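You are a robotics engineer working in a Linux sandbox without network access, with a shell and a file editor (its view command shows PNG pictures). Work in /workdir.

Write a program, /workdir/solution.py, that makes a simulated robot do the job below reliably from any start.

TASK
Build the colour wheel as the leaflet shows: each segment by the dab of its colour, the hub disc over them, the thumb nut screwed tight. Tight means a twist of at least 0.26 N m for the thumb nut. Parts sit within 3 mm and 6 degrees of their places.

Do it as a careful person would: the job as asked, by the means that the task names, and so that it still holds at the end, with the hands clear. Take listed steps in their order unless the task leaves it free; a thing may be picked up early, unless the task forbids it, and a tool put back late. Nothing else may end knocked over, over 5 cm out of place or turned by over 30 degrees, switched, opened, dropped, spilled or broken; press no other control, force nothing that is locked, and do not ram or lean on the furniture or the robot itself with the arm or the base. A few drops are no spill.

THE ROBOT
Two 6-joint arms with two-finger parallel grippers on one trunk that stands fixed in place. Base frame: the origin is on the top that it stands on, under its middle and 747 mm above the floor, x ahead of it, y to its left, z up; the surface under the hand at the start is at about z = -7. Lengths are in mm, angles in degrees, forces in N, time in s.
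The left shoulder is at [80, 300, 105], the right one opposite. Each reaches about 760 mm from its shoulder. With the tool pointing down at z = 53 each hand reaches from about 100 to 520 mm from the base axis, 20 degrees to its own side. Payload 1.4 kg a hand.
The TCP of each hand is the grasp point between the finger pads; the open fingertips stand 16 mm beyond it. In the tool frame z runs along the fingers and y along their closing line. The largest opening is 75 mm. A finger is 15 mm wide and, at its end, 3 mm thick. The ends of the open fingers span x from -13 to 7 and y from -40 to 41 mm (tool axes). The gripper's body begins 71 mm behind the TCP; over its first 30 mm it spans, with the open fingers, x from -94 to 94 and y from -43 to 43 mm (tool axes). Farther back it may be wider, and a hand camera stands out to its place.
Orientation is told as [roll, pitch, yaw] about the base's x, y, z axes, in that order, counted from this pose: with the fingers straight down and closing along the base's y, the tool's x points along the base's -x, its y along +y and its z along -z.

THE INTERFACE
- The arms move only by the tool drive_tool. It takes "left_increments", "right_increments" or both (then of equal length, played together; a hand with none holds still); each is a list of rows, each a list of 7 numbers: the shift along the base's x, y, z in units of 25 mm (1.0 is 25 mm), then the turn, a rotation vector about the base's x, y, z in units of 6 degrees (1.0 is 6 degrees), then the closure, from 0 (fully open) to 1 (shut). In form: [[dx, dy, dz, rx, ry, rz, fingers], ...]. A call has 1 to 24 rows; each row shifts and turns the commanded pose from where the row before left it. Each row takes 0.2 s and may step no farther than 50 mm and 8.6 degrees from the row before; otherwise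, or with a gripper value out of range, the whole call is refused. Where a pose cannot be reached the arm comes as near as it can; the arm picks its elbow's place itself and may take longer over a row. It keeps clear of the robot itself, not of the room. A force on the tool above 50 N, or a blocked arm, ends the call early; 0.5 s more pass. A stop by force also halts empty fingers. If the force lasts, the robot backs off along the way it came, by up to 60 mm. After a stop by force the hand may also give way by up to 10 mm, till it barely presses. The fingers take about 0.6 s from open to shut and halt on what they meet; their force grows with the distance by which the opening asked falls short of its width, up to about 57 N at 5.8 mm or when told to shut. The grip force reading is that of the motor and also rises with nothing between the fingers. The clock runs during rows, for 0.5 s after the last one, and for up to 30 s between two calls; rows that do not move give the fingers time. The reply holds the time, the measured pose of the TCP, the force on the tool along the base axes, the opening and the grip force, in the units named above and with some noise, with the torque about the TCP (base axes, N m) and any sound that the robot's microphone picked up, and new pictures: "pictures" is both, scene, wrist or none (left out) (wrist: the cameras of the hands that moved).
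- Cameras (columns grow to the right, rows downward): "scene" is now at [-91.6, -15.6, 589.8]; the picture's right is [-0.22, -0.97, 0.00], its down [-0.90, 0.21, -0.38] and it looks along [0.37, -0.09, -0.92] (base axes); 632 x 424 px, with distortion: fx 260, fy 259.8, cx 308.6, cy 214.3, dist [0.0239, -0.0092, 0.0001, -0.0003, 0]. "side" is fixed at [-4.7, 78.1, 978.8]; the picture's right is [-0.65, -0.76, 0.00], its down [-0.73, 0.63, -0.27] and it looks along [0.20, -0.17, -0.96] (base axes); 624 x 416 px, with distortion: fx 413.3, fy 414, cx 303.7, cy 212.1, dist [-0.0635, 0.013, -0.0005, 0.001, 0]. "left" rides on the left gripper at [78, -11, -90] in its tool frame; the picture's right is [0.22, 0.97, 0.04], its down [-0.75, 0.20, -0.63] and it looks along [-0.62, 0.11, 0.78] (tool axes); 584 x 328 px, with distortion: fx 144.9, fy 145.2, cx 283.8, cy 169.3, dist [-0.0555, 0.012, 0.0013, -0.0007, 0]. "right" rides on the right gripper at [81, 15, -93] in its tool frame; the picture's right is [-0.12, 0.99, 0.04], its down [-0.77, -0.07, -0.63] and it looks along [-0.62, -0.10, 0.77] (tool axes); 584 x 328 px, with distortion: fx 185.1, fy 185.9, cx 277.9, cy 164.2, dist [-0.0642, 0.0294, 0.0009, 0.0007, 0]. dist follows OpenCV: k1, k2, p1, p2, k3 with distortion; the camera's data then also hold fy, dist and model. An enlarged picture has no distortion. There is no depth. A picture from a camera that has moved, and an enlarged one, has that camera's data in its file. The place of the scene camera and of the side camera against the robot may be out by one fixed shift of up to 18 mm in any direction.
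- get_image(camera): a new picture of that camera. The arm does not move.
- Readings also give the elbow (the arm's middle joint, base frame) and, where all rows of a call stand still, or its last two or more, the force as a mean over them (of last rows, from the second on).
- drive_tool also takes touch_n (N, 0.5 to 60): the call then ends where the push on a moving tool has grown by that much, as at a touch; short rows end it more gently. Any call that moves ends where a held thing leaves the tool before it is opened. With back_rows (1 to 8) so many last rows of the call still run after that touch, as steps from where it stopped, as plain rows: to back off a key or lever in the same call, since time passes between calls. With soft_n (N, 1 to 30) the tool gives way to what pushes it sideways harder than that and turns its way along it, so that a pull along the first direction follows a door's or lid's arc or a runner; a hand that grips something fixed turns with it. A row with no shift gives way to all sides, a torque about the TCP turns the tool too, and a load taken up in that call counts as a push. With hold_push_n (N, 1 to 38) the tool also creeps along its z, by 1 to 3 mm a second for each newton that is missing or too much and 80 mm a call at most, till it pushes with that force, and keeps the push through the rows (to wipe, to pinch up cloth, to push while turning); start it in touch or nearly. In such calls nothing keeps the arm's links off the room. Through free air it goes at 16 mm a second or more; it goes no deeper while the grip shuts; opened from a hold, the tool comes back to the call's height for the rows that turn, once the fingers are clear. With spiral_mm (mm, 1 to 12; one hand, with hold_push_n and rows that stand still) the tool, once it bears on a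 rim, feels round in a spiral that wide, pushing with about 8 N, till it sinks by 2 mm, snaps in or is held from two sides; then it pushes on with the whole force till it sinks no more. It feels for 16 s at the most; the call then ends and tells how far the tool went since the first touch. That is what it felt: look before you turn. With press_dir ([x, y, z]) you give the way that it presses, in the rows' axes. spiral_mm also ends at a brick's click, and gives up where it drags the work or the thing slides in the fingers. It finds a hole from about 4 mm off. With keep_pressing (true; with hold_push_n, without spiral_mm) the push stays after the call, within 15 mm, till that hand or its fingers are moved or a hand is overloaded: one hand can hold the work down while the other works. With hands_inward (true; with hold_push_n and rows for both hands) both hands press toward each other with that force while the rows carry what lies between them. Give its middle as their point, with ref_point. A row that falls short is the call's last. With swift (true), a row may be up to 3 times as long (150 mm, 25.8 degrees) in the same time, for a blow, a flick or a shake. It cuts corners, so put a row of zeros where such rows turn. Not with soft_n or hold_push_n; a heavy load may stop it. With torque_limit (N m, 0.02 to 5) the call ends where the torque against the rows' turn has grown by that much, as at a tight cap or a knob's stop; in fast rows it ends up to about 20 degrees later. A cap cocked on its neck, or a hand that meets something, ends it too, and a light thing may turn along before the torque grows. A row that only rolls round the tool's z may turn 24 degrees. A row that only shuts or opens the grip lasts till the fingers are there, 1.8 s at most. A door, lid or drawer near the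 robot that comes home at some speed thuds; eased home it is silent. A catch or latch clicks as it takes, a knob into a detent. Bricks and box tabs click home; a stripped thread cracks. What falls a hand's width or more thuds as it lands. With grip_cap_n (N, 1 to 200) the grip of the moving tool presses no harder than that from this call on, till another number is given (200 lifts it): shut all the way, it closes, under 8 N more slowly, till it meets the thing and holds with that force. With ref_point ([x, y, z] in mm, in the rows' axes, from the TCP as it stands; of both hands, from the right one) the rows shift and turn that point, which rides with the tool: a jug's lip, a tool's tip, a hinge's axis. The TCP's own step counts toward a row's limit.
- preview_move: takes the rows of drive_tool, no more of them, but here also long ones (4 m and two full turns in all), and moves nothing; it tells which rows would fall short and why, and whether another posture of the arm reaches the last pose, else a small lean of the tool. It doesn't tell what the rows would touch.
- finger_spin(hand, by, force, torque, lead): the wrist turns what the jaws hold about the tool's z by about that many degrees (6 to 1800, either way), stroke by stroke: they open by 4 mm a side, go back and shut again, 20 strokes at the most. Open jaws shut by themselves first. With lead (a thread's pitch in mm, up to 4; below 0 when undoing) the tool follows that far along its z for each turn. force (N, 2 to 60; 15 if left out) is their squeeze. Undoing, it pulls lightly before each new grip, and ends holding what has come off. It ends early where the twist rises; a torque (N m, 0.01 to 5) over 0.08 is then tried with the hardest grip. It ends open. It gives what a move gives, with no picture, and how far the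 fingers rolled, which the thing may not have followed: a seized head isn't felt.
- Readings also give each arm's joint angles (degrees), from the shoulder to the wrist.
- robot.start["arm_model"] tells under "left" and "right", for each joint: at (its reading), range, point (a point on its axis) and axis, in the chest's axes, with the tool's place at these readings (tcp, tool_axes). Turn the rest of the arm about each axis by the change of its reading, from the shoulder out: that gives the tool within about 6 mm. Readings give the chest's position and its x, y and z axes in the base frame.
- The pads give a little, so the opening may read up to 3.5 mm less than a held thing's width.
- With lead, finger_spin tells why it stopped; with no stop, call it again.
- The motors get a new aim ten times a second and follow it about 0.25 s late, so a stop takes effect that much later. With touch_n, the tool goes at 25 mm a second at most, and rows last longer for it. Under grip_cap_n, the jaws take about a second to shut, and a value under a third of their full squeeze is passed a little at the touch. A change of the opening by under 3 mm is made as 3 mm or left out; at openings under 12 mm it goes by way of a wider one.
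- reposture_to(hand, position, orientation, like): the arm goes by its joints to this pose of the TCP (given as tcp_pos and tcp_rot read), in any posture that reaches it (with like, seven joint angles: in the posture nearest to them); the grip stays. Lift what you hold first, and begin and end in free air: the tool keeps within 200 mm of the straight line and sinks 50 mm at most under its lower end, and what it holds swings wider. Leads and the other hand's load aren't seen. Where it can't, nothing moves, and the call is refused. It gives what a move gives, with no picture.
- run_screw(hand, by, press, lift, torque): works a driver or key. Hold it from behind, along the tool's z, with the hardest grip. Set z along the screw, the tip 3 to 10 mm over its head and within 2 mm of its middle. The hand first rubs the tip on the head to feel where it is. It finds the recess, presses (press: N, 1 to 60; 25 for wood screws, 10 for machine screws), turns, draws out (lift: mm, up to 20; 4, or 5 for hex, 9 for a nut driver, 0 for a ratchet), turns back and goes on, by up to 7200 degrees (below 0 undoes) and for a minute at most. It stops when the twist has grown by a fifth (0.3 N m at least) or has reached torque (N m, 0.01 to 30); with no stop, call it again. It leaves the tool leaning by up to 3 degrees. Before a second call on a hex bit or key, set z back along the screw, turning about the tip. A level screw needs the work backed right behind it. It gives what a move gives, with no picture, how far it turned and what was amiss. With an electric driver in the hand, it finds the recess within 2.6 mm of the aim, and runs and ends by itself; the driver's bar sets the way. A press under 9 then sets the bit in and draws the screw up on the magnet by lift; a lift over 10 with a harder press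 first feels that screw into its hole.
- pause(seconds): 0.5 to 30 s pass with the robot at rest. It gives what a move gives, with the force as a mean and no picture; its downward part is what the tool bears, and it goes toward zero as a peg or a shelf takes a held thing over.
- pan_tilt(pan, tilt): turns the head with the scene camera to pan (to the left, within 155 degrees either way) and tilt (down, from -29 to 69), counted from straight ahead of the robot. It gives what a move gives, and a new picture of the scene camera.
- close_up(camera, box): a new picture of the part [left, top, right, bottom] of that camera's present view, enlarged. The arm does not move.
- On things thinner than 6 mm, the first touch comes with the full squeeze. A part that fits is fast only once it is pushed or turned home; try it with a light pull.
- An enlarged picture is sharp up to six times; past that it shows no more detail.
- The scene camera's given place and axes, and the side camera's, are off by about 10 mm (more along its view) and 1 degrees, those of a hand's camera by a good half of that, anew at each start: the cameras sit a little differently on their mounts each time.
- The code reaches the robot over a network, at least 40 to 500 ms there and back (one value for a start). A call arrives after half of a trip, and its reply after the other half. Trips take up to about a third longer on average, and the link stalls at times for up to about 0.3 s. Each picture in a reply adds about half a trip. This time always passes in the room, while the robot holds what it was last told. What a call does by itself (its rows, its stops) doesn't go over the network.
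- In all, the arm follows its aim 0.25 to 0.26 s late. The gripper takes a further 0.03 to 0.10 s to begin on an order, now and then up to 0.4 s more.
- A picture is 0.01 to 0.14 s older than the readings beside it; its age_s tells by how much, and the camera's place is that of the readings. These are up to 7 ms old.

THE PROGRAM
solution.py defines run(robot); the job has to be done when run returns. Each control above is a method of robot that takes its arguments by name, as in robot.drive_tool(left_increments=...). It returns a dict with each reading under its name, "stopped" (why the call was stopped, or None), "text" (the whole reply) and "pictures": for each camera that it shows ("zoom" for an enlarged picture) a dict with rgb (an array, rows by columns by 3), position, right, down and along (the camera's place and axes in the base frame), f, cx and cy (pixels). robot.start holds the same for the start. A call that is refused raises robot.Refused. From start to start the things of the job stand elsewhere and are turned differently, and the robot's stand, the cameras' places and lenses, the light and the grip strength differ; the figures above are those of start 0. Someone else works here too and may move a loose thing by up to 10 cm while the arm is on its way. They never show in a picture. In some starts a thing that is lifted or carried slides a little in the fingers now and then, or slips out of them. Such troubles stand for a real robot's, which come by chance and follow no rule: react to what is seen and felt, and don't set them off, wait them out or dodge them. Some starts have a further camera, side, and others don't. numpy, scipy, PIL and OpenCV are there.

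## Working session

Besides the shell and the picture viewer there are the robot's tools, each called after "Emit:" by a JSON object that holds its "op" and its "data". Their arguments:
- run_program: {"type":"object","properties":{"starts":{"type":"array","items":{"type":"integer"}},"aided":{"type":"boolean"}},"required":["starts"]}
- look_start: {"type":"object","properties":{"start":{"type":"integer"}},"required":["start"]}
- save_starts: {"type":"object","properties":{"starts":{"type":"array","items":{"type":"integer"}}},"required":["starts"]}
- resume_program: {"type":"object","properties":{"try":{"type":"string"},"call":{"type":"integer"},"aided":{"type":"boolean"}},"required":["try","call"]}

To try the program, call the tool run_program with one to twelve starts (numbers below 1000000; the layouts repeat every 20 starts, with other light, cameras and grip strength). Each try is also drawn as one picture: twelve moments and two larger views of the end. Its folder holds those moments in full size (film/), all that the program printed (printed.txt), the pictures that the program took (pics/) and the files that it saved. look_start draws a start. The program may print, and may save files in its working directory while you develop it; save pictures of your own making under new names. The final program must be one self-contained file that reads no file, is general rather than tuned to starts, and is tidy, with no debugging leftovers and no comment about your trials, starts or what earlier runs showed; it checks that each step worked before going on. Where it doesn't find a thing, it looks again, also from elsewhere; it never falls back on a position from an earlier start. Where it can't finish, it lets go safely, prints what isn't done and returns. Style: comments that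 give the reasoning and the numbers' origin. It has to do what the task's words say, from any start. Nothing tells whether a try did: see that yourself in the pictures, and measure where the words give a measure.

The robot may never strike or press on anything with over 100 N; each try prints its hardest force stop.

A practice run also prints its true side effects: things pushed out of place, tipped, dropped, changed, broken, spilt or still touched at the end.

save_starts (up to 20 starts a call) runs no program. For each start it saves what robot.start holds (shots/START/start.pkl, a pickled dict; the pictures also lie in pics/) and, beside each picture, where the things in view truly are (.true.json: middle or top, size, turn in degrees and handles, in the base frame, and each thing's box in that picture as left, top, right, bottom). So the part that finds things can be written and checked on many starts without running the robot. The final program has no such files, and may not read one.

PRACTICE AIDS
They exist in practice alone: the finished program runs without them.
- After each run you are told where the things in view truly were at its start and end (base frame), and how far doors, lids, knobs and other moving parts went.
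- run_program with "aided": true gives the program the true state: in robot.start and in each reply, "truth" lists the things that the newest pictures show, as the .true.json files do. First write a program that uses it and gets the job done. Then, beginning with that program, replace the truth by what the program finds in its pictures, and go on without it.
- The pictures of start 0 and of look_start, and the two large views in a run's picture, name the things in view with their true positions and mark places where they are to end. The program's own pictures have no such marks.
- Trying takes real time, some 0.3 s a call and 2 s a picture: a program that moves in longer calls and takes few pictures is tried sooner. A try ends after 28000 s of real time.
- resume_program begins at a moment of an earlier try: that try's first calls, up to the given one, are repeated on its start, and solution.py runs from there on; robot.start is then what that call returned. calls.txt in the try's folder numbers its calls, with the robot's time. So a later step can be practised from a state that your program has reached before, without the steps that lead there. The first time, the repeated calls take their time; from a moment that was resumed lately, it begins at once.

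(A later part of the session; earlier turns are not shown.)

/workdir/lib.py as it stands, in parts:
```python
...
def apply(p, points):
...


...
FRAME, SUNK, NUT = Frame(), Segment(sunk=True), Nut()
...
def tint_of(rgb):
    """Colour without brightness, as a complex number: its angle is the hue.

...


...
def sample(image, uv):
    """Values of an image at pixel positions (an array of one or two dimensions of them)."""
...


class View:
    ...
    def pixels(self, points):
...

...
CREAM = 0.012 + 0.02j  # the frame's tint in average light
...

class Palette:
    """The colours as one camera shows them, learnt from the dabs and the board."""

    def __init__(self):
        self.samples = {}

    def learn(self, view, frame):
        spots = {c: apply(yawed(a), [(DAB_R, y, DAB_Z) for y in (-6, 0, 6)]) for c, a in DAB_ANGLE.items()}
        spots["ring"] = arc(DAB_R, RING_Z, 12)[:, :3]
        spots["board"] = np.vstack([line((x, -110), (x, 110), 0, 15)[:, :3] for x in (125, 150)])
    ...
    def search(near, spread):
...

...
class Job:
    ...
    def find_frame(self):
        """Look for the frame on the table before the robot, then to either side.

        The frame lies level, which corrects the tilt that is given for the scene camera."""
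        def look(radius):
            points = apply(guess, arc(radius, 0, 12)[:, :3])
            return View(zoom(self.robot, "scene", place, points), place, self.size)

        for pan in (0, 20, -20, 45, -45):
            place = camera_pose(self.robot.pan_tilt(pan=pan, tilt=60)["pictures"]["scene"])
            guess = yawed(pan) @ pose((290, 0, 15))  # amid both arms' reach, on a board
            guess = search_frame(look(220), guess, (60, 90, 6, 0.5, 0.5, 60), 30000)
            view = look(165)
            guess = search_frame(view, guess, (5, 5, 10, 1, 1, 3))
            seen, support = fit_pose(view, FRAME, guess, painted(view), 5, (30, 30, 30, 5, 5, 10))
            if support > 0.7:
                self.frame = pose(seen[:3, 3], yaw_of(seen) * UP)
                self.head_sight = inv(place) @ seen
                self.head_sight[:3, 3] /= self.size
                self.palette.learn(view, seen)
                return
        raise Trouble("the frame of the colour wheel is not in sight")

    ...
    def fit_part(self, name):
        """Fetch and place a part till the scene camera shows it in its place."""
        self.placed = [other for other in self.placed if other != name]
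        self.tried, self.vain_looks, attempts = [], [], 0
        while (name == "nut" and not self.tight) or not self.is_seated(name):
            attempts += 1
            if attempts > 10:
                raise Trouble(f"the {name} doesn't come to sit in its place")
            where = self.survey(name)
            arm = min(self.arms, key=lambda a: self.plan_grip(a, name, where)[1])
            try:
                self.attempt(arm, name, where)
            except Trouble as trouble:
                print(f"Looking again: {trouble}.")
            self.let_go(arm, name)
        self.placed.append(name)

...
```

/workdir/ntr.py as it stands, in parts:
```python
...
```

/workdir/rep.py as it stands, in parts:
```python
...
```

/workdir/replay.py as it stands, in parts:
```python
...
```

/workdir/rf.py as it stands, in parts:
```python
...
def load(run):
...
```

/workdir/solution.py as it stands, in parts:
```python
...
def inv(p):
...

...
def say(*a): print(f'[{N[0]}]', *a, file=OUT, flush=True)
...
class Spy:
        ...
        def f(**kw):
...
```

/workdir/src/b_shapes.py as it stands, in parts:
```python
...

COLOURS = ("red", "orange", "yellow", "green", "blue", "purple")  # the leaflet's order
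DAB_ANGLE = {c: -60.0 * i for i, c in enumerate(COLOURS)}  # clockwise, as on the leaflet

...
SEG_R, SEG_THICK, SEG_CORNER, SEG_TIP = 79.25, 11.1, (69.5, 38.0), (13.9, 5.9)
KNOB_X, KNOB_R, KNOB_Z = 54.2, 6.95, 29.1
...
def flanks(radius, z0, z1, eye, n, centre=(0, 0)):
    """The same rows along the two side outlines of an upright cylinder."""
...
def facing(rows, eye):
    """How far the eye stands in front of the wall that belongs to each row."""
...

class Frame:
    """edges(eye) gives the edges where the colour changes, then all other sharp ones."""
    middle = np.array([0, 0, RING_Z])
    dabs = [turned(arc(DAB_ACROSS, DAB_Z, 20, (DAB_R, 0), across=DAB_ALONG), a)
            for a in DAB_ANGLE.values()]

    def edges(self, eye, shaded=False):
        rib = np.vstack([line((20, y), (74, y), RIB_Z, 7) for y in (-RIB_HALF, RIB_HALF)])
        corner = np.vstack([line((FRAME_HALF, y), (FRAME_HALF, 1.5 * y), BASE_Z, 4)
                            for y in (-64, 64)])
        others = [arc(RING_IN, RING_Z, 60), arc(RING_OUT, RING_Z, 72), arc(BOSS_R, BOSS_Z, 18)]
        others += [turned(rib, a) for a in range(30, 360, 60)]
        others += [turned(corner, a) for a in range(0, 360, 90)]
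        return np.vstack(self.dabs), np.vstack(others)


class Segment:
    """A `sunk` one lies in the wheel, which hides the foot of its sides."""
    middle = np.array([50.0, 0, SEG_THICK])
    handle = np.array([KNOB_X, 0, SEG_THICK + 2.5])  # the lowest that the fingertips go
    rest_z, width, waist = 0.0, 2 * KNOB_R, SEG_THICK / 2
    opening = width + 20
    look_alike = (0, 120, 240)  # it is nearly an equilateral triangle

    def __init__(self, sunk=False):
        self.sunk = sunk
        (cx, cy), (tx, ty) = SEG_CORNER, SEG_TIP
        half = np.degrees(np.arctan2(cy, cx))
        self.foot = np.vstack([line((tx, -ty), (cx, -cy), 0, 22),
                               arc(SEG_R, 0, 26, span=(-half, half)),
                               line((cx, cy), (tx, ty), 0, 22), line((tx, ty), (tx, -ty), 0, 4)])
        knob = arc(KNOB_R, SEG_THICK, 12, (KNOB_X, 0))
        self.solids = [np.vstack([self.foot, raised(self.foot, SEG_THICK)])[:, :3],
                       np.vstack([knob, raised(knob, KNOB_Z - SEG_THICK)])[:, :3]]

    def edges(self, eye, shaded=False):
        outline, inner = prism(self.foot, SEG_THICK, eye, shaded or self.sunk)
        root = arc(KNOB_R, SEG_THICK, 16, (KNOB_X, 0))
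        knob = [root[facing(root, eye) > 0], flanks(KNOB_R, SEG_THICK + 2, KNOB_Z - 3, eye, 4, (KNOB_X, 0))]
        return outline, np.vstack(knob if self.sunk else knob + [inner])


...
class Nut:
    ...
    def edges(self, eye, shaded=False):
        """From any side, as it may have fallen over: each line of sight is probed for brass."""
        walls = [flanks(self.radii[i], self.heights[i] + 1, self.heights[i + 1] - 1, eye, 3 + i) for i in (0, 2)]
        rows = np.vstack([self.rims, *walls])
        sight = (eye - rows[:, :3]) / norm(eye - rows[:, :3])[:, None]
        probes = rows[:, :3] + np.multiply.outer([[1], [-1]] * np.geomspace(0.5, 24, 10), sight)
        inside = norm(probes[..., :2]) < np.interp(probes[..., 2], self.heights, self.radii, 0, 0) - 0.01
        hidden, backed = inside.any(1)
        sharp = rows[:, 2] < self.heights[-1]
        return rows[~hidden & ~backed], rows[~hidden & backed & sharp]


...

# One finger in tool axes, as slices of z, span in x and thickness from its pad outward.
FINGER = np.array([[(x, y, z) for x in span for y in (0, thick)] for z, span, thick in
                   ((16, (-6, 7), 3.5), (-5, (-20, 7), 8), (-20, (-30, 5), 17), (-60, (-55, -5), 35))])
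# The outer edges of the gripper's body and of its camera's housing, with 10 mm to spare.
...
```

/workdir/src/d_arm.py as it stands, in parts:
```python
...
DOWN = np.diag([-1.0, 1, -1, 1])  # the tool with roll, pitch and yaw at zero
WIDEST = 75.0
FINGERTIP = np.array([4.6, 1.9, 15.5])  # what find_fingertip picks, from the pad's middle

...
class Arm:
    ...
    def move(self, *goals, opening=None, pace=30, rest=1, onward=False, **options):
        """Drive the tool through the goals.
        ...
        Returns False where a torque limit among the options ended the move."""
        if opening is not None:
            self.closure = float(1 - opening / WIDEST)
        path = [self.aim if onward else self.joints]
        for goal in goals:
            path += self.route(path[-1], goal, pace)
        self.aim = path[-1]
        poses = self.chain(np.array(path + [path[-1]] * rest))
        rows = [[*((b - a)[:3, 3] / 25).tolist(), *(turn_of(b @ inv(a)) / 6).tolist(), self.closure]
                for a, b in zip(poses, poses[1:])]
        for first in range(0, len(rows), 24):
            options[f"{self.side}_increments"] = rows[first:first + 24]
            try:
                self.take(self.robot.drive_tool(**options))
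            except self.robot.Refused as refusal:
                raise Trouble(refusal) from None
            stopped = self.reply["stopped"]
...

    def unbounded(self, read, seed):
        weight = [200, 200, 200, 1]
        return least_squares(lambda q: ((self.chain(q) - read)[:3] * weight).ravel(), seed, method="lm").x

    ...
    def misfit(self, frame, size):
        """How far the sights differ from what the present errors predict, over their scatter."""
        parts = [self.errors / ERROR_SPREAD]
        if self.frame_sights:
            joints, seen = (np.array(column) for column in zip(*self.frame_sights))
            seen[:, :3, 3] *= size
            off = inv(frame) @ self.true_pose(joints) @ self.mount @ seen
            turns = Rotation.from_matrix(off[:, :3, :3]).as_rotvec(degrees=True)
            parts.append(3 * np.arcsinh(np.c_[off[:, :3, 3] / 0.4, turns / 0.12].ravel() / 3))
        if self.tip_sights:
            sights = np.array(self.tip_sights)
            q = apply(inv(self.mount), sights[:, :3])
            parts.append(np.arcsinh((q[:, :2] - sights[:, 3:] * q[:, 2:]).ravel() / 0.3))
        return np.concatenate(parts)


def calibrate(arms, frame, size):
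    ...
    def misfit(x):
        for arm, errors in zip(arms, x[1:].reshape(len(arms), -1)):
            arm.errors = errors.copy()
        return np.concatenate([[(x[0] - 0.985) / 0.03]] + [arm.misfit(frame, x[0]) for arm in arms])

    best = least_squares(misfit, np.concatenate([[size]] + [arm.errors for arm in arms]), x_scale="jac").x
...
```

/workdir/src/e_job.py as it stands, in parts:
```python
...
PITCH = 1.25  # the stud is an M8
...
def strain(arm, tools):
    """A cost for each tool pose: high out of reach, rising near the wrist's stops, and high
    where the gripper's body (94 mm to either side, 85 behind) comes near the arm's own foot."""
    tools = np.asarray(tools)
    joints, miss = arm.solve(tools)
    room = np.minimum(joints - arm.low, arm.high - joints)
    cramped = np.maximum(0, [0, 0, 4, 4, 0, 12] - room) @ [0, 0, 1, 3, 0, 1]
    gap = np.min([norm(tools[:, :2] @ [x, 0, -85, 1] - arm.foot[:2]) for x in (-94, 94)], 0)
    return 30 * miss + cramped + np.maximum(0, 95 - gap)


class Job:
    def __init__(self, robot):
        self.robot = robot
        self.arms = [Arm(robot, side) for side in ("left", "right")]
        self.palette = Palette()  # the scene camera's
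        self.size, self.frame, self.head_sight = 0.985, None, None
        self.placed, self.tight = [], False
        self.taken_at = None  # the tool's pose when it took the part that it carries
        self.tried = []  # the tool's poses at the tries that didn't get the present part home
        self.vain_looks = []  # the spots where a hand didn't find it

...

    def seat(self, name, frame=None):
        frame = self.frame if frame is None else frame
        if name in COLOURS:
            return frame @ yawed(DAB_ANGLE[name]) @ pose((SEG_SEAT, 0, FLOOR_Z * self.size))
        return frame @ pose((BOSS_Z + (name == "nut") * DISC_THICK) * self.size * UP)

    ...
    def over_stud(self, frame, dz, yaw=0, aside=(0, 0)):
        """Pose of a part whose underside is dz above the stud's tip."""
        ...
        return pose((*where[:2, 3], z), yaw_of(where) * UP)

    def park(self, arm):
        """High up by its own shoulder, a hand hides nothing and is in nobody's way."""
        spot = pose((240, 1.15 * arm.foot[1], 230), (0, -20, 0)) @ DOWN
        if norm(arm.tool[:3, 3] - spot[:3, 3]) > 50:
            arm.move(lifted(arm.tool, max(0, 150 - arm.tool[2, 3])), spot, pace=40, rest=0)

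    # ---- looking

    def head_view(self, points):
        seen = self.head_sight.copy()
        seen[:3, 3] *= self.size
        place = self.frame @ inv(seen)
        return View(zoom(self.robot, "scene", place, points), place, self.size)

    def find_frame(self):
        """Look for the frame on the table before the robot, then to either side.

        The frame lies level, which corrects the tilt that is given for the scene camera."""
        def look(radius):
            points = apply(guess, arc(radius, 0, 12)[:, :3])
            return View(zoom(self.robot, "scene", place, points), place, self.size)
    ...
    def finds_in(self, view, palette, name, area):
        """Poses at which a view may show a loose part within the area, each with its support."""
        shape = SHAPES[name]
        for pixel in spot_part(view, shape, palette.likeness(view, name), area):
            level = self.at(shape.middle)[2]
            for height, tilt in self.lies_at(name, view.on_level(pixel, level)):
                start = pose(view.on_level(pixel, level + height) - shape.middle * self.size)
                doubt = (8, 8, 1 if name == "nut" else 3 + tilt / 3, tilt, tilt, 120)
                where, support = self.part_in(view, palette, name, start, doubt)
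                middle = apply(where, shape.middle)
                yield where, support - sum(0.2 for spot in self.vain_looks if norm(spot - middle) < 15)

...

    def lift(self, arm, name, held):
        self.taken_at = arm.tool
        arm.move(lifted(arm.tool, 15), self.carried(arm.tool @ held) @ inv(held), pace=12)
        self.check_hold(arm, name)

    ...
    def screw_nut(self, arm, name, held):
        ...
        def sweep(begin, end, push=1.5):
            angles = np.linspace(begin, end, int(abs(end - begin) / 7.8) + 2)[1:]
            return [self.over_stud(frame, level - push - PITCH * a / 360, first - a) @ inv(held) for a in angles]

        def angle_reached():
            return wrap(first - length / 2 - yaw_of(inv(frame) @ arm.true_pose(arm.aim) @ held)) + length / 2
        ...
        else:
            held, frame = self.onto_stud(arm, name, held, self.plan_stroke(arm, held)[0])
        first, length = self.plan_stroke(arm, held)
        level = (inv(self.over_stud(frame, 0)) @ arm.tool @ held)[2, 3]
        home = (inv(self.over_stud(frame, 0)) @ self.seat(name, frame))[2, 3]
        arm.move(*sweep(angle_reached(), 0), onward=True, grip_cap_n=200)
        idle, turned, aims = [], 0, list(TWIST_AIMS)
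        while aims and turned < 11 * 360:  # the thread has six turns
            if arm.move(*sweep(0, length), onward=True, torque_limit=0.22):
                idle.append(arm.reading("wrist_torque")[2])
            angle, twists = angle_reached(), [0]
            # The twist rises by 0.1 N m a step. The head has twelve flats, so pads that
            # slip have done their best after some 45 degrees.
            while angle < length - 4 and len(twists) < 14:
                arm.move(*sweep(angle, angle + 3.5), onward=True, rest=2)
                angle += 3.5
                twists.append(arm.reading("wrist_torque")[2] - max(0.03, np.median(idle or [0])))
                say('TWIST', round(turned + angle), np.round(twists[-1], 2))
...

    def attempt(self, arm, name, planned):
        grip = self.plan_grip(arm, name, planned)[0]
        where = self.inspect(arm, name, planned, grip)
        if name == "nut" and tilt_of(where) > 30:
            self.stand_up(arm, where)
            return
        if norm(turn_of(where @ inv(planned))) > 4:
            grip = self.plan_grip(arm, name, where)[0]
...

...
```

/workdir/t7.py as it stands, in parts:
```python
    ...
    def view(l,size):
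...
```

```bash
cd /workdir && python rep.py 023 | cut -c1-300; timeout 500 python s13.py 023
```

```text
== 023_start67
   seat max 0.91 minsup 0.92 odd [] down 2.2 -0.1 1.3 -0.3 2.1 0.1 2.0 0.2 -0.1 -1.0 2.0 0.6 -6.1 -3.2 | twist 2624:0.11 0.18 0.29 0.31 0.37 0.36 0.3 0.28 0.22 0.23 0.33 0.44 0.43
== 023_start85
   seat max 0.93 minsup 0.95 odd [] down 1.5 -0.1 1.5 -0.7 1.9 -0.1 0.8 -0.7 1.4 -0.7 1.6 -0.4 -6.8 0.6 -3.6 | twist 2232:0.04 0.24 0.22 0.26 0.29 0.36 0.4 0.43 0.43 0.31 0.22 0.16 0.22 0.18 0.38 0.43
== 023_start86
   seat max 1.19 minsup 0.91 odd [] down 1.5 -0.6 1.4 -0.3 0.2 -0.8 2.3 0.9 0.6 0.0 3.3 1.2 -0.4 -8.4 -4.4 | twist 2406:0.13 0.24 0.32 0.33 0.37 0.48 0.59
== 023_start87
   seat max 1.19 minsup 0.90 odd [] down 2.3 0.3 1.6 0.0 2.7 0.9 1.2 -0.5 0.6 -0.9 1.9 0.1 -7.9 -3.8 | twist 2630:0.12 0.26 0.29 0.34 0.32 0.29 0.15 0.2 0.32 0.38 0.32 0.32 0.08 0.2 0.32 0.5
== 023_start88
   seat max 1.20 minsup 0.86 odd [] down 2.3 0.1 1.9 -0.2 2.3 1.0 2.2 0.2 2.1 0.1 2.6 1.1 -7.2 -5.6 | twist 1893:0.04 0.3 0.34 0.43 0.52
== 023_start89
   [86] TROUBLE in inspect the yellow is not where it seemed to be
   [86] TROUBLE in attempt the yellow is not where it seemed to be
   seat max 1.24 minsup 0.92 odd [] down 1.3 -0.6 1.4 -0.8 0.3 -0.4 1.7 -0.4 1.5 -0.8 1.1 -0.3 -11.0 -6.5 | twist 2003:0.11 0.23 0.4 0.48
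== 023_start90
   seat max 1.17 minsup 0.92 odd [] down 3.0 0.7 1.4 -0.3 0.7 -0.7 0.5 -0.1 1.6 -0.8 1.1 0.2 -5.3 -4.6 | twist 2441:0.11 0.14 0.1 0.17 0.22 0.33 0.35 0.44 0.39 0.33 0.26 0.39 0.46 0.11 0.22 0.35 0.33 0.42
== 023_start92
   [200] NOTE drive_tool ['stopped in row 7 (left hand): the held thing left the tool; the commanded pose is now the measured one']
   [200] TROUBLE in lift stopped in row 7 (left hand): the held thing left the tool; the commanded pose is now the measured one
   [200] TROUBLE in onto_stud stopped in row 7 (left hand): the held thing left the tool; the commanded pose is now the measured one
   [200] TROUBLE in attempt stopped in row 7 (left hand): the held thing left the tool; the commanded pose is now the measured one
   [214] NOTE drive_tool ['stopped in row 6 (left hand): the held thing left the tool; the commanded pose is now the measured one']
   [214] TROUBLE in lift stopped in row 6 (left hand): the held thing left the tool; the commanded pose is now the measured one
   [214] TROUBLE in onto_stud stopped in row 6 (left hand): the held thing left the tool; the commanded pose is now the measured one
   [214] TROUBLE in attempt stopped in row 6 (left hand): the held thing left the tool; the commanded pose is now the measured one
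   seat max 1.18 minsup 0.92 odd [] down 1.0 -0.6 1.2 -0.5 6.5 -0.4 -0.6 0.7 0.1 2.1 0.4 1.2 -0.6 -0.3 -10.1 -3.6 | twist 2394:0.08 0.17 0.21 0.32 0.37 0.38 0.48
== 023_start93
   [38] TROUBLE in grasp the red is not where it seemed to be
   [38] TROUBLE in attempt the red is not where it seemed to be
   seat max 1.28 minsup 0.89 odd [] down 4.7 -0.0 1.0 -0.9 0.6 -0.6 2.0 0.1 2.0 -0.0 4.6 0.5 -6.3 -6.3 | twist 1907:0.13 0.23 0.31 0.38 0.41 0.46
== 023_start94
   seat max 1.27 minsup 0.93 odd [] down 2.2 -0.0 1.4 -0.2 2.7 0.5 1.2 0.3 1.9 -0.2 2.0 0.4 -9.3 -5.2 | twist 2220:0.16 0.24 0.41 0.45 0.42
== 023_start95
   seat max 1.07 minsup 0.92 odd [] down 2.3 0.4 1.8 0.1 3.1 0.3 1.8 0.3 1.1 -0.1 1.5 -0.0 -10.3 -6.0 | twist 1987:0.14 0.18 0.22 0.23 0.32 0.36 0.38 0.36 0.34 0.35 0.43 0.45
== 023_start96
   seat max 1.23 minsup 0.93 odd [] down 1.8 -0.5 0.5 -1.0 0.2 -0.9 0.9 -1.2 0.5 -0.1 1.2 -0.1 -8.5 -4.5 | twist 2330:0.14 0.28 0.33 0.43 0.49
start67 [ 0.6  0.  -0.7] [-0.7 -0.1 -0.3] re180 or180 ye180 gr180 bl180 pu174 di180 nu180
start85 [-0.4 -0.  -0.5] [-0.5 -0.5  0.3] re180 or180 ye174 gr180 bl174 pu180 di180 nu180
start86 [ 1.1 -0.4 -1.1] [ 0.6  0.3 -1.4] re179 or180 ye180 gr180 bl180 pu180 di180 nu180
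start87 [ 0.4  0.7 -0.7] [ 1.3 -0.3 -1.1] re180 or180 ye180 gr180 bl180 pu174 di180 nu180
start88 [ 0.3  0.4 -1.5] [ 0.4  0.  -1. ] re180 or180 ye180 gr180 bl180 pu180 di180 nu180
start89 [ 1.   0.  -1.2] [ 0.4  0.1 -1.2] re180 or180 ye180 gr180 bl180 pu180 di180 nu174
start90 [ 0.3 -0.4 -0.2] [ 0.3  0.1 -0.7] re180 or180 ye180 gr180 bl180 pu180 di180 nu180
start92 [-0.1  0.4 -0.1] [ 0.2 -0.  -0. ] re180 or180 ye180 gr174 bl180 pu180 di180 di180 di180 nu180
start93 [ 0.2 -0.4  0.2] [ 0.6  0.4 -0.7] re174 or180 ye180 gr180 bl180 pu168 di180 nu168
start94 [-0.6  0.3 -0.4] [ 1.   0.2 -0.7] re180 or180 ye180 gr180 bl180 pu180 di180 nu180
start95 [0.3 0.1 0.2] [ 0.2  0.  -0.3] re180 or180 ye174 gr180 bl180 pu180 di180 nu180
start96 [ 0.2 -0.2 -0.6] [ 0.5 -0.3 -1.5] re180 or174 ye180 gr180 bl180 pu180 di180 nu180
disc 24 [ 0.3  0.  -0.5] [0.5 0.4 0.6]
nut 24 [ 0.4 -0.  -0.7] [0.6 0.3 0.6]
```

```bash
cd /workdir && python ntr.py 023_start92 194 200 disc | grep -v TROUBLE| cut -c1-190; python ntr.py 023_start92 210 214 disc | grep -v TROUBLE| cut -c1-190;  python ntr.py 023_start92 224 232 disc | grep -v TROUBLE| cut -c1-190; grep -c "NOTE.*left the tool" runs/01[3-9]*/trace.txt runs/02[0-3]*/trace.txt | grep -v ":0"; grep -h "TROUBLE in \(place_\|screw\).*left the tool" runs/01[3-9]*/trace.txt runs/02[0-3]*/trace.txt | cut -c1-80
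```

```text
[194] part Disc 1.00 [105.4 255.1 5.3][ 0.4 -0.3 4.5] from start [-2.6 3.2 -3.2] [ 0.3 -0.2 -0. ] ([430.0, 237.0, 27.0], 0)
[194] grasp disc left
[195] move l 3 [ 0.4 -2.9 0.9] [-0.2 -0.1 -0.1] F [ 0.8 0.2 -0.3] op 72.8 0.0 q46 [66. 3.]
[196] part Disc 1.00 [105.3 255.7 5.3][ 0.4 -0.3 4.5] from start [-0.1 0.6 -0. ] [0. 0. 0.]
[197] move l 1 [-0.7 -0.8 -0.9] [-0.1 0. 0. ] F [ 0.7 -0.2 0.4] op 72.8 0.0 q46 [65. 3.]
[198] move l 1 [0.4 0.7 0.1] [ 0.1 -0.1 0. ] F [ 0.5 -0.4 1. ] op 72.8 0.0 q46 [65. 2.]
[199] move l 0 F [ 0. -0.6 0.5] op 49.3 33.7 q46 [65. 2.] ([430.0, 238.0, 27.0], 0)
[199] place_disc disc left
[199] onto_stud disc left
[199] lift disc left
[200] NOTE drive_tool ['stopped in row 7 (left hand): the held thing left the tool; the commanded pose is now the measured one'] ([429.0, 236.0, 27.0], 0)
[210] move l 1 [ 0.1 -0.1 0.6] [-0.1 -0.2 -0.1] F [ 2.1 -0.4 1. ] op 72.8 0.1 q46 [ 65. -25.] ([429.0, 236.0, 27.0], 0)
[211] move l 1 [-0.5 1. -0.7] [ 0.2 0.3 -0.1] F [-0.5 0.1 0.8] op 72.8 0.1 q46 [ 65. -25.]
[212] move l 1 [-0.4 0.1 0.5] [ 0. 0.2 -0.1] F [-0.5 0.6 0.1] op 72.8 0.1 q46 [ 65. -25.]
[213] move l 0 F [-0.1 -0.9 0.9] op 47.9 37.8 q46 [ 64. -25.] ([430.0, 238.0, 27.0], 0)
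[213] place_disc disc left
[213] onto_stud disc left
[213] lift disc left
[214] NOTE drive_tool ['stopped in row 6 (left hand): the held thing left the tool; the commanded pose is now the measured one'] ([430.0, 237.0, 27.0], 0)
[224] move l 1 [ 0.4 -1.4 -0.1] [ 0. -0.1 -0.1] F [ 3.7 -0.1 0.5] op 72.4 0.1 q46 [65. 30.] ([430.0, 237.0, 27.0], 0)
[225] move l 1 [ 0.7 1.1 -0.5] [ 0.1 -0.1 0. ] F [ 0.7 -0.8 0.4] op 72.4 0.1 q46 [64. 29.]
[226] move l 1 [-0.6 -0.1 -0.8] [-0. 0.1 0. ] F [ 0.2 -0.1 0.4] op 72.4 0.1 q46 [64. 29.]
[227] move l 0 F [-0.2 -0.4 0.4] op 50.0 34.1 q46 [64. 29.] ([430.0, 238.0, 27.0], 0)
[227] place_disc disc left
[227] onto_stud disc left
[227] lift disc left
[228] move l 2 [ 1.2 1.1 -5. ] [0.2 0.3 0.1] F [ 0.1 -0.1 0.3] op 50.0 33.9 q46 [76. 29.] ([432.0, 239.0, 81.0], 0)
[229] move l 1 [-0.6 1. 6.5] [-0.6 -0.1 0.5] F [-1.4 2. -0.4] op 48.3 33.4 q46 [81. 2.] ([303.0, -8.0, 92.0], 1)
[230] part Disc 0.96 held [-5.3 0.1 15.5] from start [-4. 0.1 0.1] [ 0.1 -0.7 -0. ]
[230] frame 0.99 [-1.8 1.3 -0.8][ 0.1 0.2 -0.1]
[231] move l 1 [-1.4 0.7 -1.8] [ 0.3 0.5 -0.2] F [ 1.4 -0.2 -0.3] op 48.3 33.2 q46 [78. 1.] ([298.0, -3.0, 74.0], 1)
[232] part Disc 0.95 held [-5.3 0.1 15.4] from start [ 0.1 -0. -0.1] [ 0. -0.2 0. ]
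[232] frame 1.00 [-1.6 0.6 -0.6][ 0. 0.1 -0.2]
runs/019_start67/trace.txt:2
runs/020_start71/trace.txt:3
runs/020_start74/trace.txt:1
runs/021_start71/trace.txt:1
runs/023_start92/trace.txt:2
[220] TROUBLE in screw_nut stopped in row 7 (right hand): the held thing left th
[415] TROUBLE in screw_nut stopped in row 3 (left hand): the held thing left the
[79] TROUBLE in place_segment stopped in row 6 (right hand): the held thing left
[335] TROUBLE in screw_nut stopped in row 3 (right hand): the held thing left th
[365] TROUBLE in screw_nut stopped in row 2 (right hand): the held thing left th
[200] TROUBLE in place_disc stopped in row 7 (left hand): the held thing left th
[214] TROUBLE in place_disc stopped in row 6 (left hand): the held thing left th
```

```bash
cd /workdir && cat > s17.py <<'E'
import sys,glob,re,pickle,numpy as np
for d in sorted(glob.glob(f'runs/{sys.argv[1]}_*')):
    st,LOG=pickle.load(open(d+'/log.pkl','rb'))
    w=[t for r in [st]+[l[2] for l in LOG[:60]] for t in r.get('truth',[]) if t['name']=='hub disc'][0]['size'][0]
    T=open(d+'/trace.txt').read().split('\n');o=[]
    for i,l in enumerate(T):
        if '] place_disc' in l:
            o+=['|']+[m[1] for k in T[i-1:i+7] for m in [re.search(r'op (\S+)',k)] if m]+[m[1].split()[0] for k in T[i-1:i+7] for m in [re.search(r'held \[(.*?)\]',k)] if m]
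    print(d[9:],w,*o,end=';  ')
E
python s17.py '0[12][39]'
```

```text
start11 54.0 | 52.4 52.4 52.4 -2.3;  start17 53.0 | 49.6 49.6 49.6 -0.1;  start32 51.0 | 48.5 48.5 48.8 -1.6;  start36 51.0 | 49.6 49.6 49.6 -0.5;  start40 52.0 | 51.1 51.1 51.1 -0.9;  start41 53.0 | 51.9 51.9 51.9 -1.6;  start42 51.0 | 49.0 49.0 49.0 -0.3;  start43 50.0 | 47.9 47.9 47.9 -0.8;  start44 54.0 | 51.8 51.8 51.8 -2.5;  start45 50.0 | 47.7 47.7 47.7 -1.4;  start47 53.0 | 49.8 49.8 49.8 -2.1;  start6 51.0 | 49.7 49.7 49.7 -1.6;  start58 52.0 | 50.5 50.5 50.5 -0.8;  start59 51.0 | 50.1 50.1 50.1 -2.6;  start60 52.0 | 51.3 51.3 51.3 -1.8;  start61 53.0 | 51.8 51.8 51.8 -1.2;  start62 51.0 | 49.3 49.3 49.3 -1.5;  start63 50.0 | 48.2 48.2 48.2 -2.5;  start64 54.0 | 52.0 52.0 51.7 -4.7;  start65 50.0 | 47.0 47.0 47.0 -1.;  start66 51.0 | 49.7 49.7 49.7 -1.6;  start67 53.0 | 49.5 49.5 49.5 -2.2;  start68 52.0 | 50.7 50.7 50.7 -1.3;  start69 52.0 | 51.1 51.1 51.1 -2.2;  start67 53.0 | 49.5 49.5 49.5 0.3;  start85 50.0 | 47.2 47.2 47.2 -2.;  start86 51.0 | 49.6 49.6 49.6 -0.9;  start87 53.0 | 49.7 49.7 49.7 -3.3;  start88 52.0 | 50.5 50.5 50.5 -1.;  start89 52.0 | 51.1 51.1 51.1 -1.6;  start90 52.0 | 48.3 48.3 48.3 -1.2;  start92 51.0 | 49.3 | 47.9 | 50.0 50.0 48.3 -5.3;  start93 52.0 | 48.7 48.7 48.7 -2.1;  start94 53.0 | 51.5 50.5 50.5 -3.7;  start95 52.0 | 50.9 50.9 50.9 -0.6;  start96 51.0 | 49.5 49.5 49.5 -1.3;  
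```

```bash
cd /workdir && cp -r src src_v5 && cat > src/0_head.py <<'E'
"""Build the colour wheel: each segment by its dab, the hub disc over them, the thumb nut tight.

The parts have under 1 mm of play, while the arms' readings are off by millimetres and degrees.
So everything is measured against the wheel's frame, by fitting known shapes to the pictures:

1. The scene camera finds the frame, and learns the six colours from its dabs.
2. Each hand looks at the frame from several postures. That calibrates its joints, its camera
   and its fingertips.
3. Each part is found by the scene camera, looked at twice by the hand's camera, gripped,
   measured in the hand together with the frame, and guided home by the ribs or the stud.
4. The scene camera checks each part in its place. One that was moved, dropped or badly seated
   is looked for afresh and taken again. The wrist's torque tells when the nut is tight.
"""
E
python - <<'E'
def sub(f,a,b):
    s=open('src/'+f).read(); assert s.count(a)==1,(f,a,s.count(a)); open('src/'+f,'w').write(s.replace(a,b))
sub('c_vision.py','''class Palette:
''','''def dabs_in_order(view, frame):
    """Whether the dabs' hues rise from red to purple, which no colour cast changes."""
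    dabs = [dab[:, :3].mean(0) * view.size for dab in FRAME.dabs]
    hues = np.angle(tint_of(sample(view.rgb, view.pixels(apply(frame, dabs)))) - CREAM, deg=True)
    return np.all(np.diff((hues + 40) % 360) > 0)  # -40 is midway between purple and red


class Palette:
''')
sub('e_job.py','''            if support > 0.7:
                self.frame = pose''','''            if support > 0.7 and dabs_in_order(view, seen):
                self.frame = pose''')
sub('e_job.py','''    except Trouble as trouble:
        print(f"Stopped''','''    except (Trouble, robot.Refused) as trouble:
        print(f"Stopped''')
E
cat > build.sh <<'E'
cd /workdir; cat src/[0a-y]*.py > lib.py
cp lib.py solution.py
if [ "$1" != final ]; then for f in "$@"; do cat src/z_$f.py >> solution.py; done; else sed -i '/^ *say(/d' solution.py; fi
E
sh build.sh final; awk 'length>110{print FILENAME":"FNR": "length}' solution.py; awk 'length>100' solution.py | wc -l; python -m pyflakes solution.py 2>&1 | head; python - <<'E'
import re,collections,ast
s=open('/workdir/solution.py').read()
c=collections.Counter(re.findall(r'[A-Za-z_]\w*',s))
t=ast.parse(s)
names={n.name for n in ast.walk(t) if isinstance(n,(ast.FunctionDef,ast.ClassDef))}|{n.id for n in ast.walk(t) if isinstance(n,ast.Name) and isinstance(n.ctx,ast.Store)}|{n.attr for n in ast.walk(t) if isinstance(n,ast.Attribute) and isinstance(n.ctx,ast.Store)}
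print([n for n in names if c[n]<2])
E
cat > s18.py <<'E'
# hues of the dabs in find_frame, over all logged runs
import glob,pickle,numpy as np,lib as L
H={}
def hook(view,frame):
    dabs=[d[:,:3].mean(0)*view.size for d in L.FRAME.dabs]
    H[cur]=(np.angle(L.tint_of(L.sample(view.rgb,view.pixels(L.apply(frame,dabs))))-L.CREAM,deg=True)+40)%360-40;return True
L.dabs_in_order=hook
for d in sorted(glob.glob('runs/01[3-9]_*')+glob.glob('runs/02[023]_*')):
    cur=d.split('start')[1]
    if cur in H: continue
    try: st,log=pickle.load(open(d+'/log.pkl','rb'))
    except Exception: continue
    i=[k for k,l in enumerate(log) if l[0]=='pan_tilt']
    if not i: continue
    it=iter(log[i[0]:])
    class R:
        start=st
        def __getattr__(s,k): return lambda **kw: next(it)[2]
    L.Job(R()).find_frame()
a=np.array(list(H.values()));print(len(a),a.min(0).round(),a.max(0).round(),np.diff(a).min(0).round())
E
python s18.py
```

```text
solution.py:219: 113
solution.py:1283: 113
44
python3.13: No module named pyflakes
[]
62 [-12.  11.  35. 116. 211. 268.] [  5.  27.  56. 145. 226. 308.] [18. 22. 68. 77. 47.]
```

```bash
cd /workdir && python - <<'E'
def sub(f,a,b):
    s=open('src/'+f).read(); assert s.count(a)==1,(f,a,s.count(a)); open('src/'+f,'w').write(s.replace(a,b))
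sub('c_vision.py','''(hues + 40) % 360) > 0)  # -40 is midway between purple and red''','''(hues + 30) % 360) > 0)  # -30 lies between purple and red''')
sub('b_shapes.py','''        knob = [root[facing(root, eye) > 0], flanks(KNOB_R, SEG_THICK + 2, KNOB_Z - 3, eye, 4, (KNOB_X, 0))]
''','''        knob = [root[facing(root, eye) > 0],
                flanks(KNOB_R, SEG_THICK + 2, KNOB_Z - 3, eye, 4, (KNOB_X, 0))]
''')
sub('b_shapes.py','''        walls = [flanks(self.radii[i], self.heights[i] + 1, self.heights[i + 1] - 1, eye, 3 + i) for i in (0, 2)]
''','''        walls = [flanks(self.radii[i], self.heights[i] + 1, self.heights[i + 1] - 1, eye, 3 + i)
                 for i in (0, 2)]
''')
sub('b_shapes.py','''class Frame:
    """edges(eye) gives the edges where the colour changes, then all other sharp ones."""
''','''# Each shape's edges(eye) gives the edges where the colour changes, then all other sharp ones.
# A loose part also has: `handle`, the lowest point that the fingertips go to; `width`, what
# the pads meet there; `opening`, which leaves 10 mm on each side of that; `rest_z`, how high
# over the board it is laid out; `waist`, the height of its widest outline; `look_alike`, the
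# turns at which that outline is much the same; and `solids`, convex pieces that cover it.

class Frame:
''')
sub('b_shapes.py','''SEG_THICK + 2.5])  # the lowest that the fingertips go''','''SEG_THICK + 2.5])''')
sub('b_shapes.py','''# One finger in tool axes, as slices of z, span in x and thickness from its pad outward.
''','''# One finger in tool axes, as slices of z, span in x and thickness from its pad outward.
# The tip is as the robot's data give it, the rest as the hand's camera shows it.
''')
sub('d_arm.py','''WIDEST = 75.0
''','''WIDEST = 75.0  # the gripper's largest opening
''')
sub('d_arm.py','''        rows = [[*((b - a)''','''        # A row counts in units of 25 mm and 6 degrees, and a call takes 24 of them.
        rows = [[*((b - a)''')
sub('d_arm.py','''    def unbounded(self, read, seed):
''','''    def unbounded(self, read, seed):
        """The joint angles near `seed` that give a pose as it is read, whatever their stops."""
''')
sub('d_arm.py','''        """How far the sights differ from what the present errors predict, over their scatter."""
''','''        """How far the sights differ from what the present errors predict, over their scatter.

        That is 0.4 mm and 0.12 degrees for the frame and 0.3 mm for a fingertip. The arcsinh
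        keeps a wrong sight from pulling hard."""
''')
sub('d_arm.py','''[[(x[0] - 0.985) / 0.03]] + [arm.misfit(frame, x[0]) for arm in arms])
''','''[[(x[0] - USUAL_SIZE) / SIZE_SPREAD]]
                              + [arm.misfit(frame, x[0]) for arm in arms])
''')
sub('b_shapes.py','''
COLOURS = (''','''
USUAL_SIZE, SIZE_SPREAD = 0.985, 0.03
COLOURS = (''')
sub('e_job.py','''        self.size, self.frame, self.head_sight = 0.985, None, None
''','''        self.size, self.frame = USUAL_SIZE, None
        self.head_sight = None  # the frame's pose in the scene camera's axes, for a size of 1
''')
sub('e_job.py','''    where the gripper's body (94 mm to either side, 85 behind) comes near the arm's own foot."""''',
'''    where the gripper's body (94 mm to either side, 85 behind) comes near the arm's own foot.

    All costs are weighed in one unit: 1 is as bad as one degree of lean of the hand."""''')
sub('e_job.py','''    def seat(self, name, frame=None):
''','''    def seat(self, name, frame=None):
        """Pose of a part in the finished wheel."""
''')
sub('e_job.py','''    # ---- looking

    def head_view(self, points):
''','''    # ---- looking
    # A right fit in clear view has a support of 0.8 to 1, and a wrong one mostly under 0.45.
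    # The limits below lie between these, lower where more of the thing may be hidden.

    def head_view(self, points):
        """A view of the points by the scene camera, which is placed by its sight of the frame."""
''')
sub('e_job.py','''        """Poses at which a view may show a loose part within the area, each with its support."""
''','''        """Poses at which a view may show a loose part within the area, each with its support.

        A spot where a hand has looked in vain counts for less."""
''')
sub('e_job.py','''            return [self.over_stud(frame, level - push - PITCH * a / 360, first - a) @ inv(held) for a in angles]
''','''            return [self.over_stud(frame, level - push - PITCH * a / 360, first - a) @ inv(held)
                    for a in angles]
''')
sub('e_job.py','''            if arm.move(*sweep(0, length), onward=True, torque_limit=0.22):
''','''            # A quick stroke ends short of tight. One that runs free shows the wrist's friction.
            if arm.move(*sweep(0, length), onward=True, torque_limit=0.22):
''')
sub('e_job.py','''    def attempt(self, arm, name, planned):
''','''    def attempt(self, arm, name, planned):
        """One go at a part that the survey has found: place it, or stand it up if it has fallen."""
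''')
sub('e_job.py','''    def lift(self, arm, name, held):
''','''    def lift(self, arm, name, held):
        """Straight up first, then level at carrying height."""
''')
E
sh build.sh final; awk 'length>110{print FILENAME":"FNR": "length}' solution.py; grep -n -i -E "say\(|truth|trial|start [0-9]|debug|pickle|open\(" solution.py; python -c "import solution"; wc solution.py; sed -n '/^    def attempt/,$p' solution.py
```

```text
 1399  9423 71242 solution.py
    def attempt(self, arm, name, planned):
        """One go at a part that the survey has found: place it, or stand it up if it has fallen."""
        grip = self.plan_grip(arm, name, planned)[0]
        where = self.inspect(arm, name, planned, grip)
        if name == "nut" and tilt_of(where) > 30:
            self.stand_up(arm, where)
            return
        if norm(turn_of(where @ inv(planned))) > 4:
            grip = self.plan_grip(arm, name, where)[0]
        place = {"disc": self.place_disc, "nut": self.screw_nut}.get(name, self.place_segment)
        place(arm, name, self.grasp(arm, name, where, grip))

    def fit_part(self, name):
        """Fetch and place a part till the scene camera shows it in its place."""
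        self.placed = [other for other in self.placed if other != name]
        self.tried, self.vain_looks, attempts = [], [], 0
        while (name == "nut" and not self.tight) or not self.is_seated(name):
            attempts += 1
            if attempts > 10:
                raise Trouble(f"the {name} doesn't come to sit in its place")
            where = self.survey(name)
            arm = min(self.arms, key=lambda a: self.plan_grip(a, name, where)[1])
            try:
                self.attempt(arm, name, where)
            except Trouble as trouble:
                print(f"Looking again: {trouble}.")
            self.let_go(arm, name)
        self.placed.append(name)

    def build(self):
        for arm in self.arms:
            self.park(arm)
        self.find_frame()
        for arm in self.arms:
            self.calibrate_arm(arm)
            self.park(arm)
        # The segments are gone over twice: once the disc is on, none can be put right.
        for name in (*COLOURS, *COLOURS, "disc", "nut"):
            self.fit_part(name)


def run(robot):
    job = Job(robot)
    try:
        job.build()
    except (Trouble, robot.Refused) as trouble:
        print(f"Stopped: {trouble}. Not done:", ", ".join(n for n in SHAPES if n not in job.placed))
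        for arm in job.arms:
            with contextlib.suppress(Trouble):
                job.park(arm)
```

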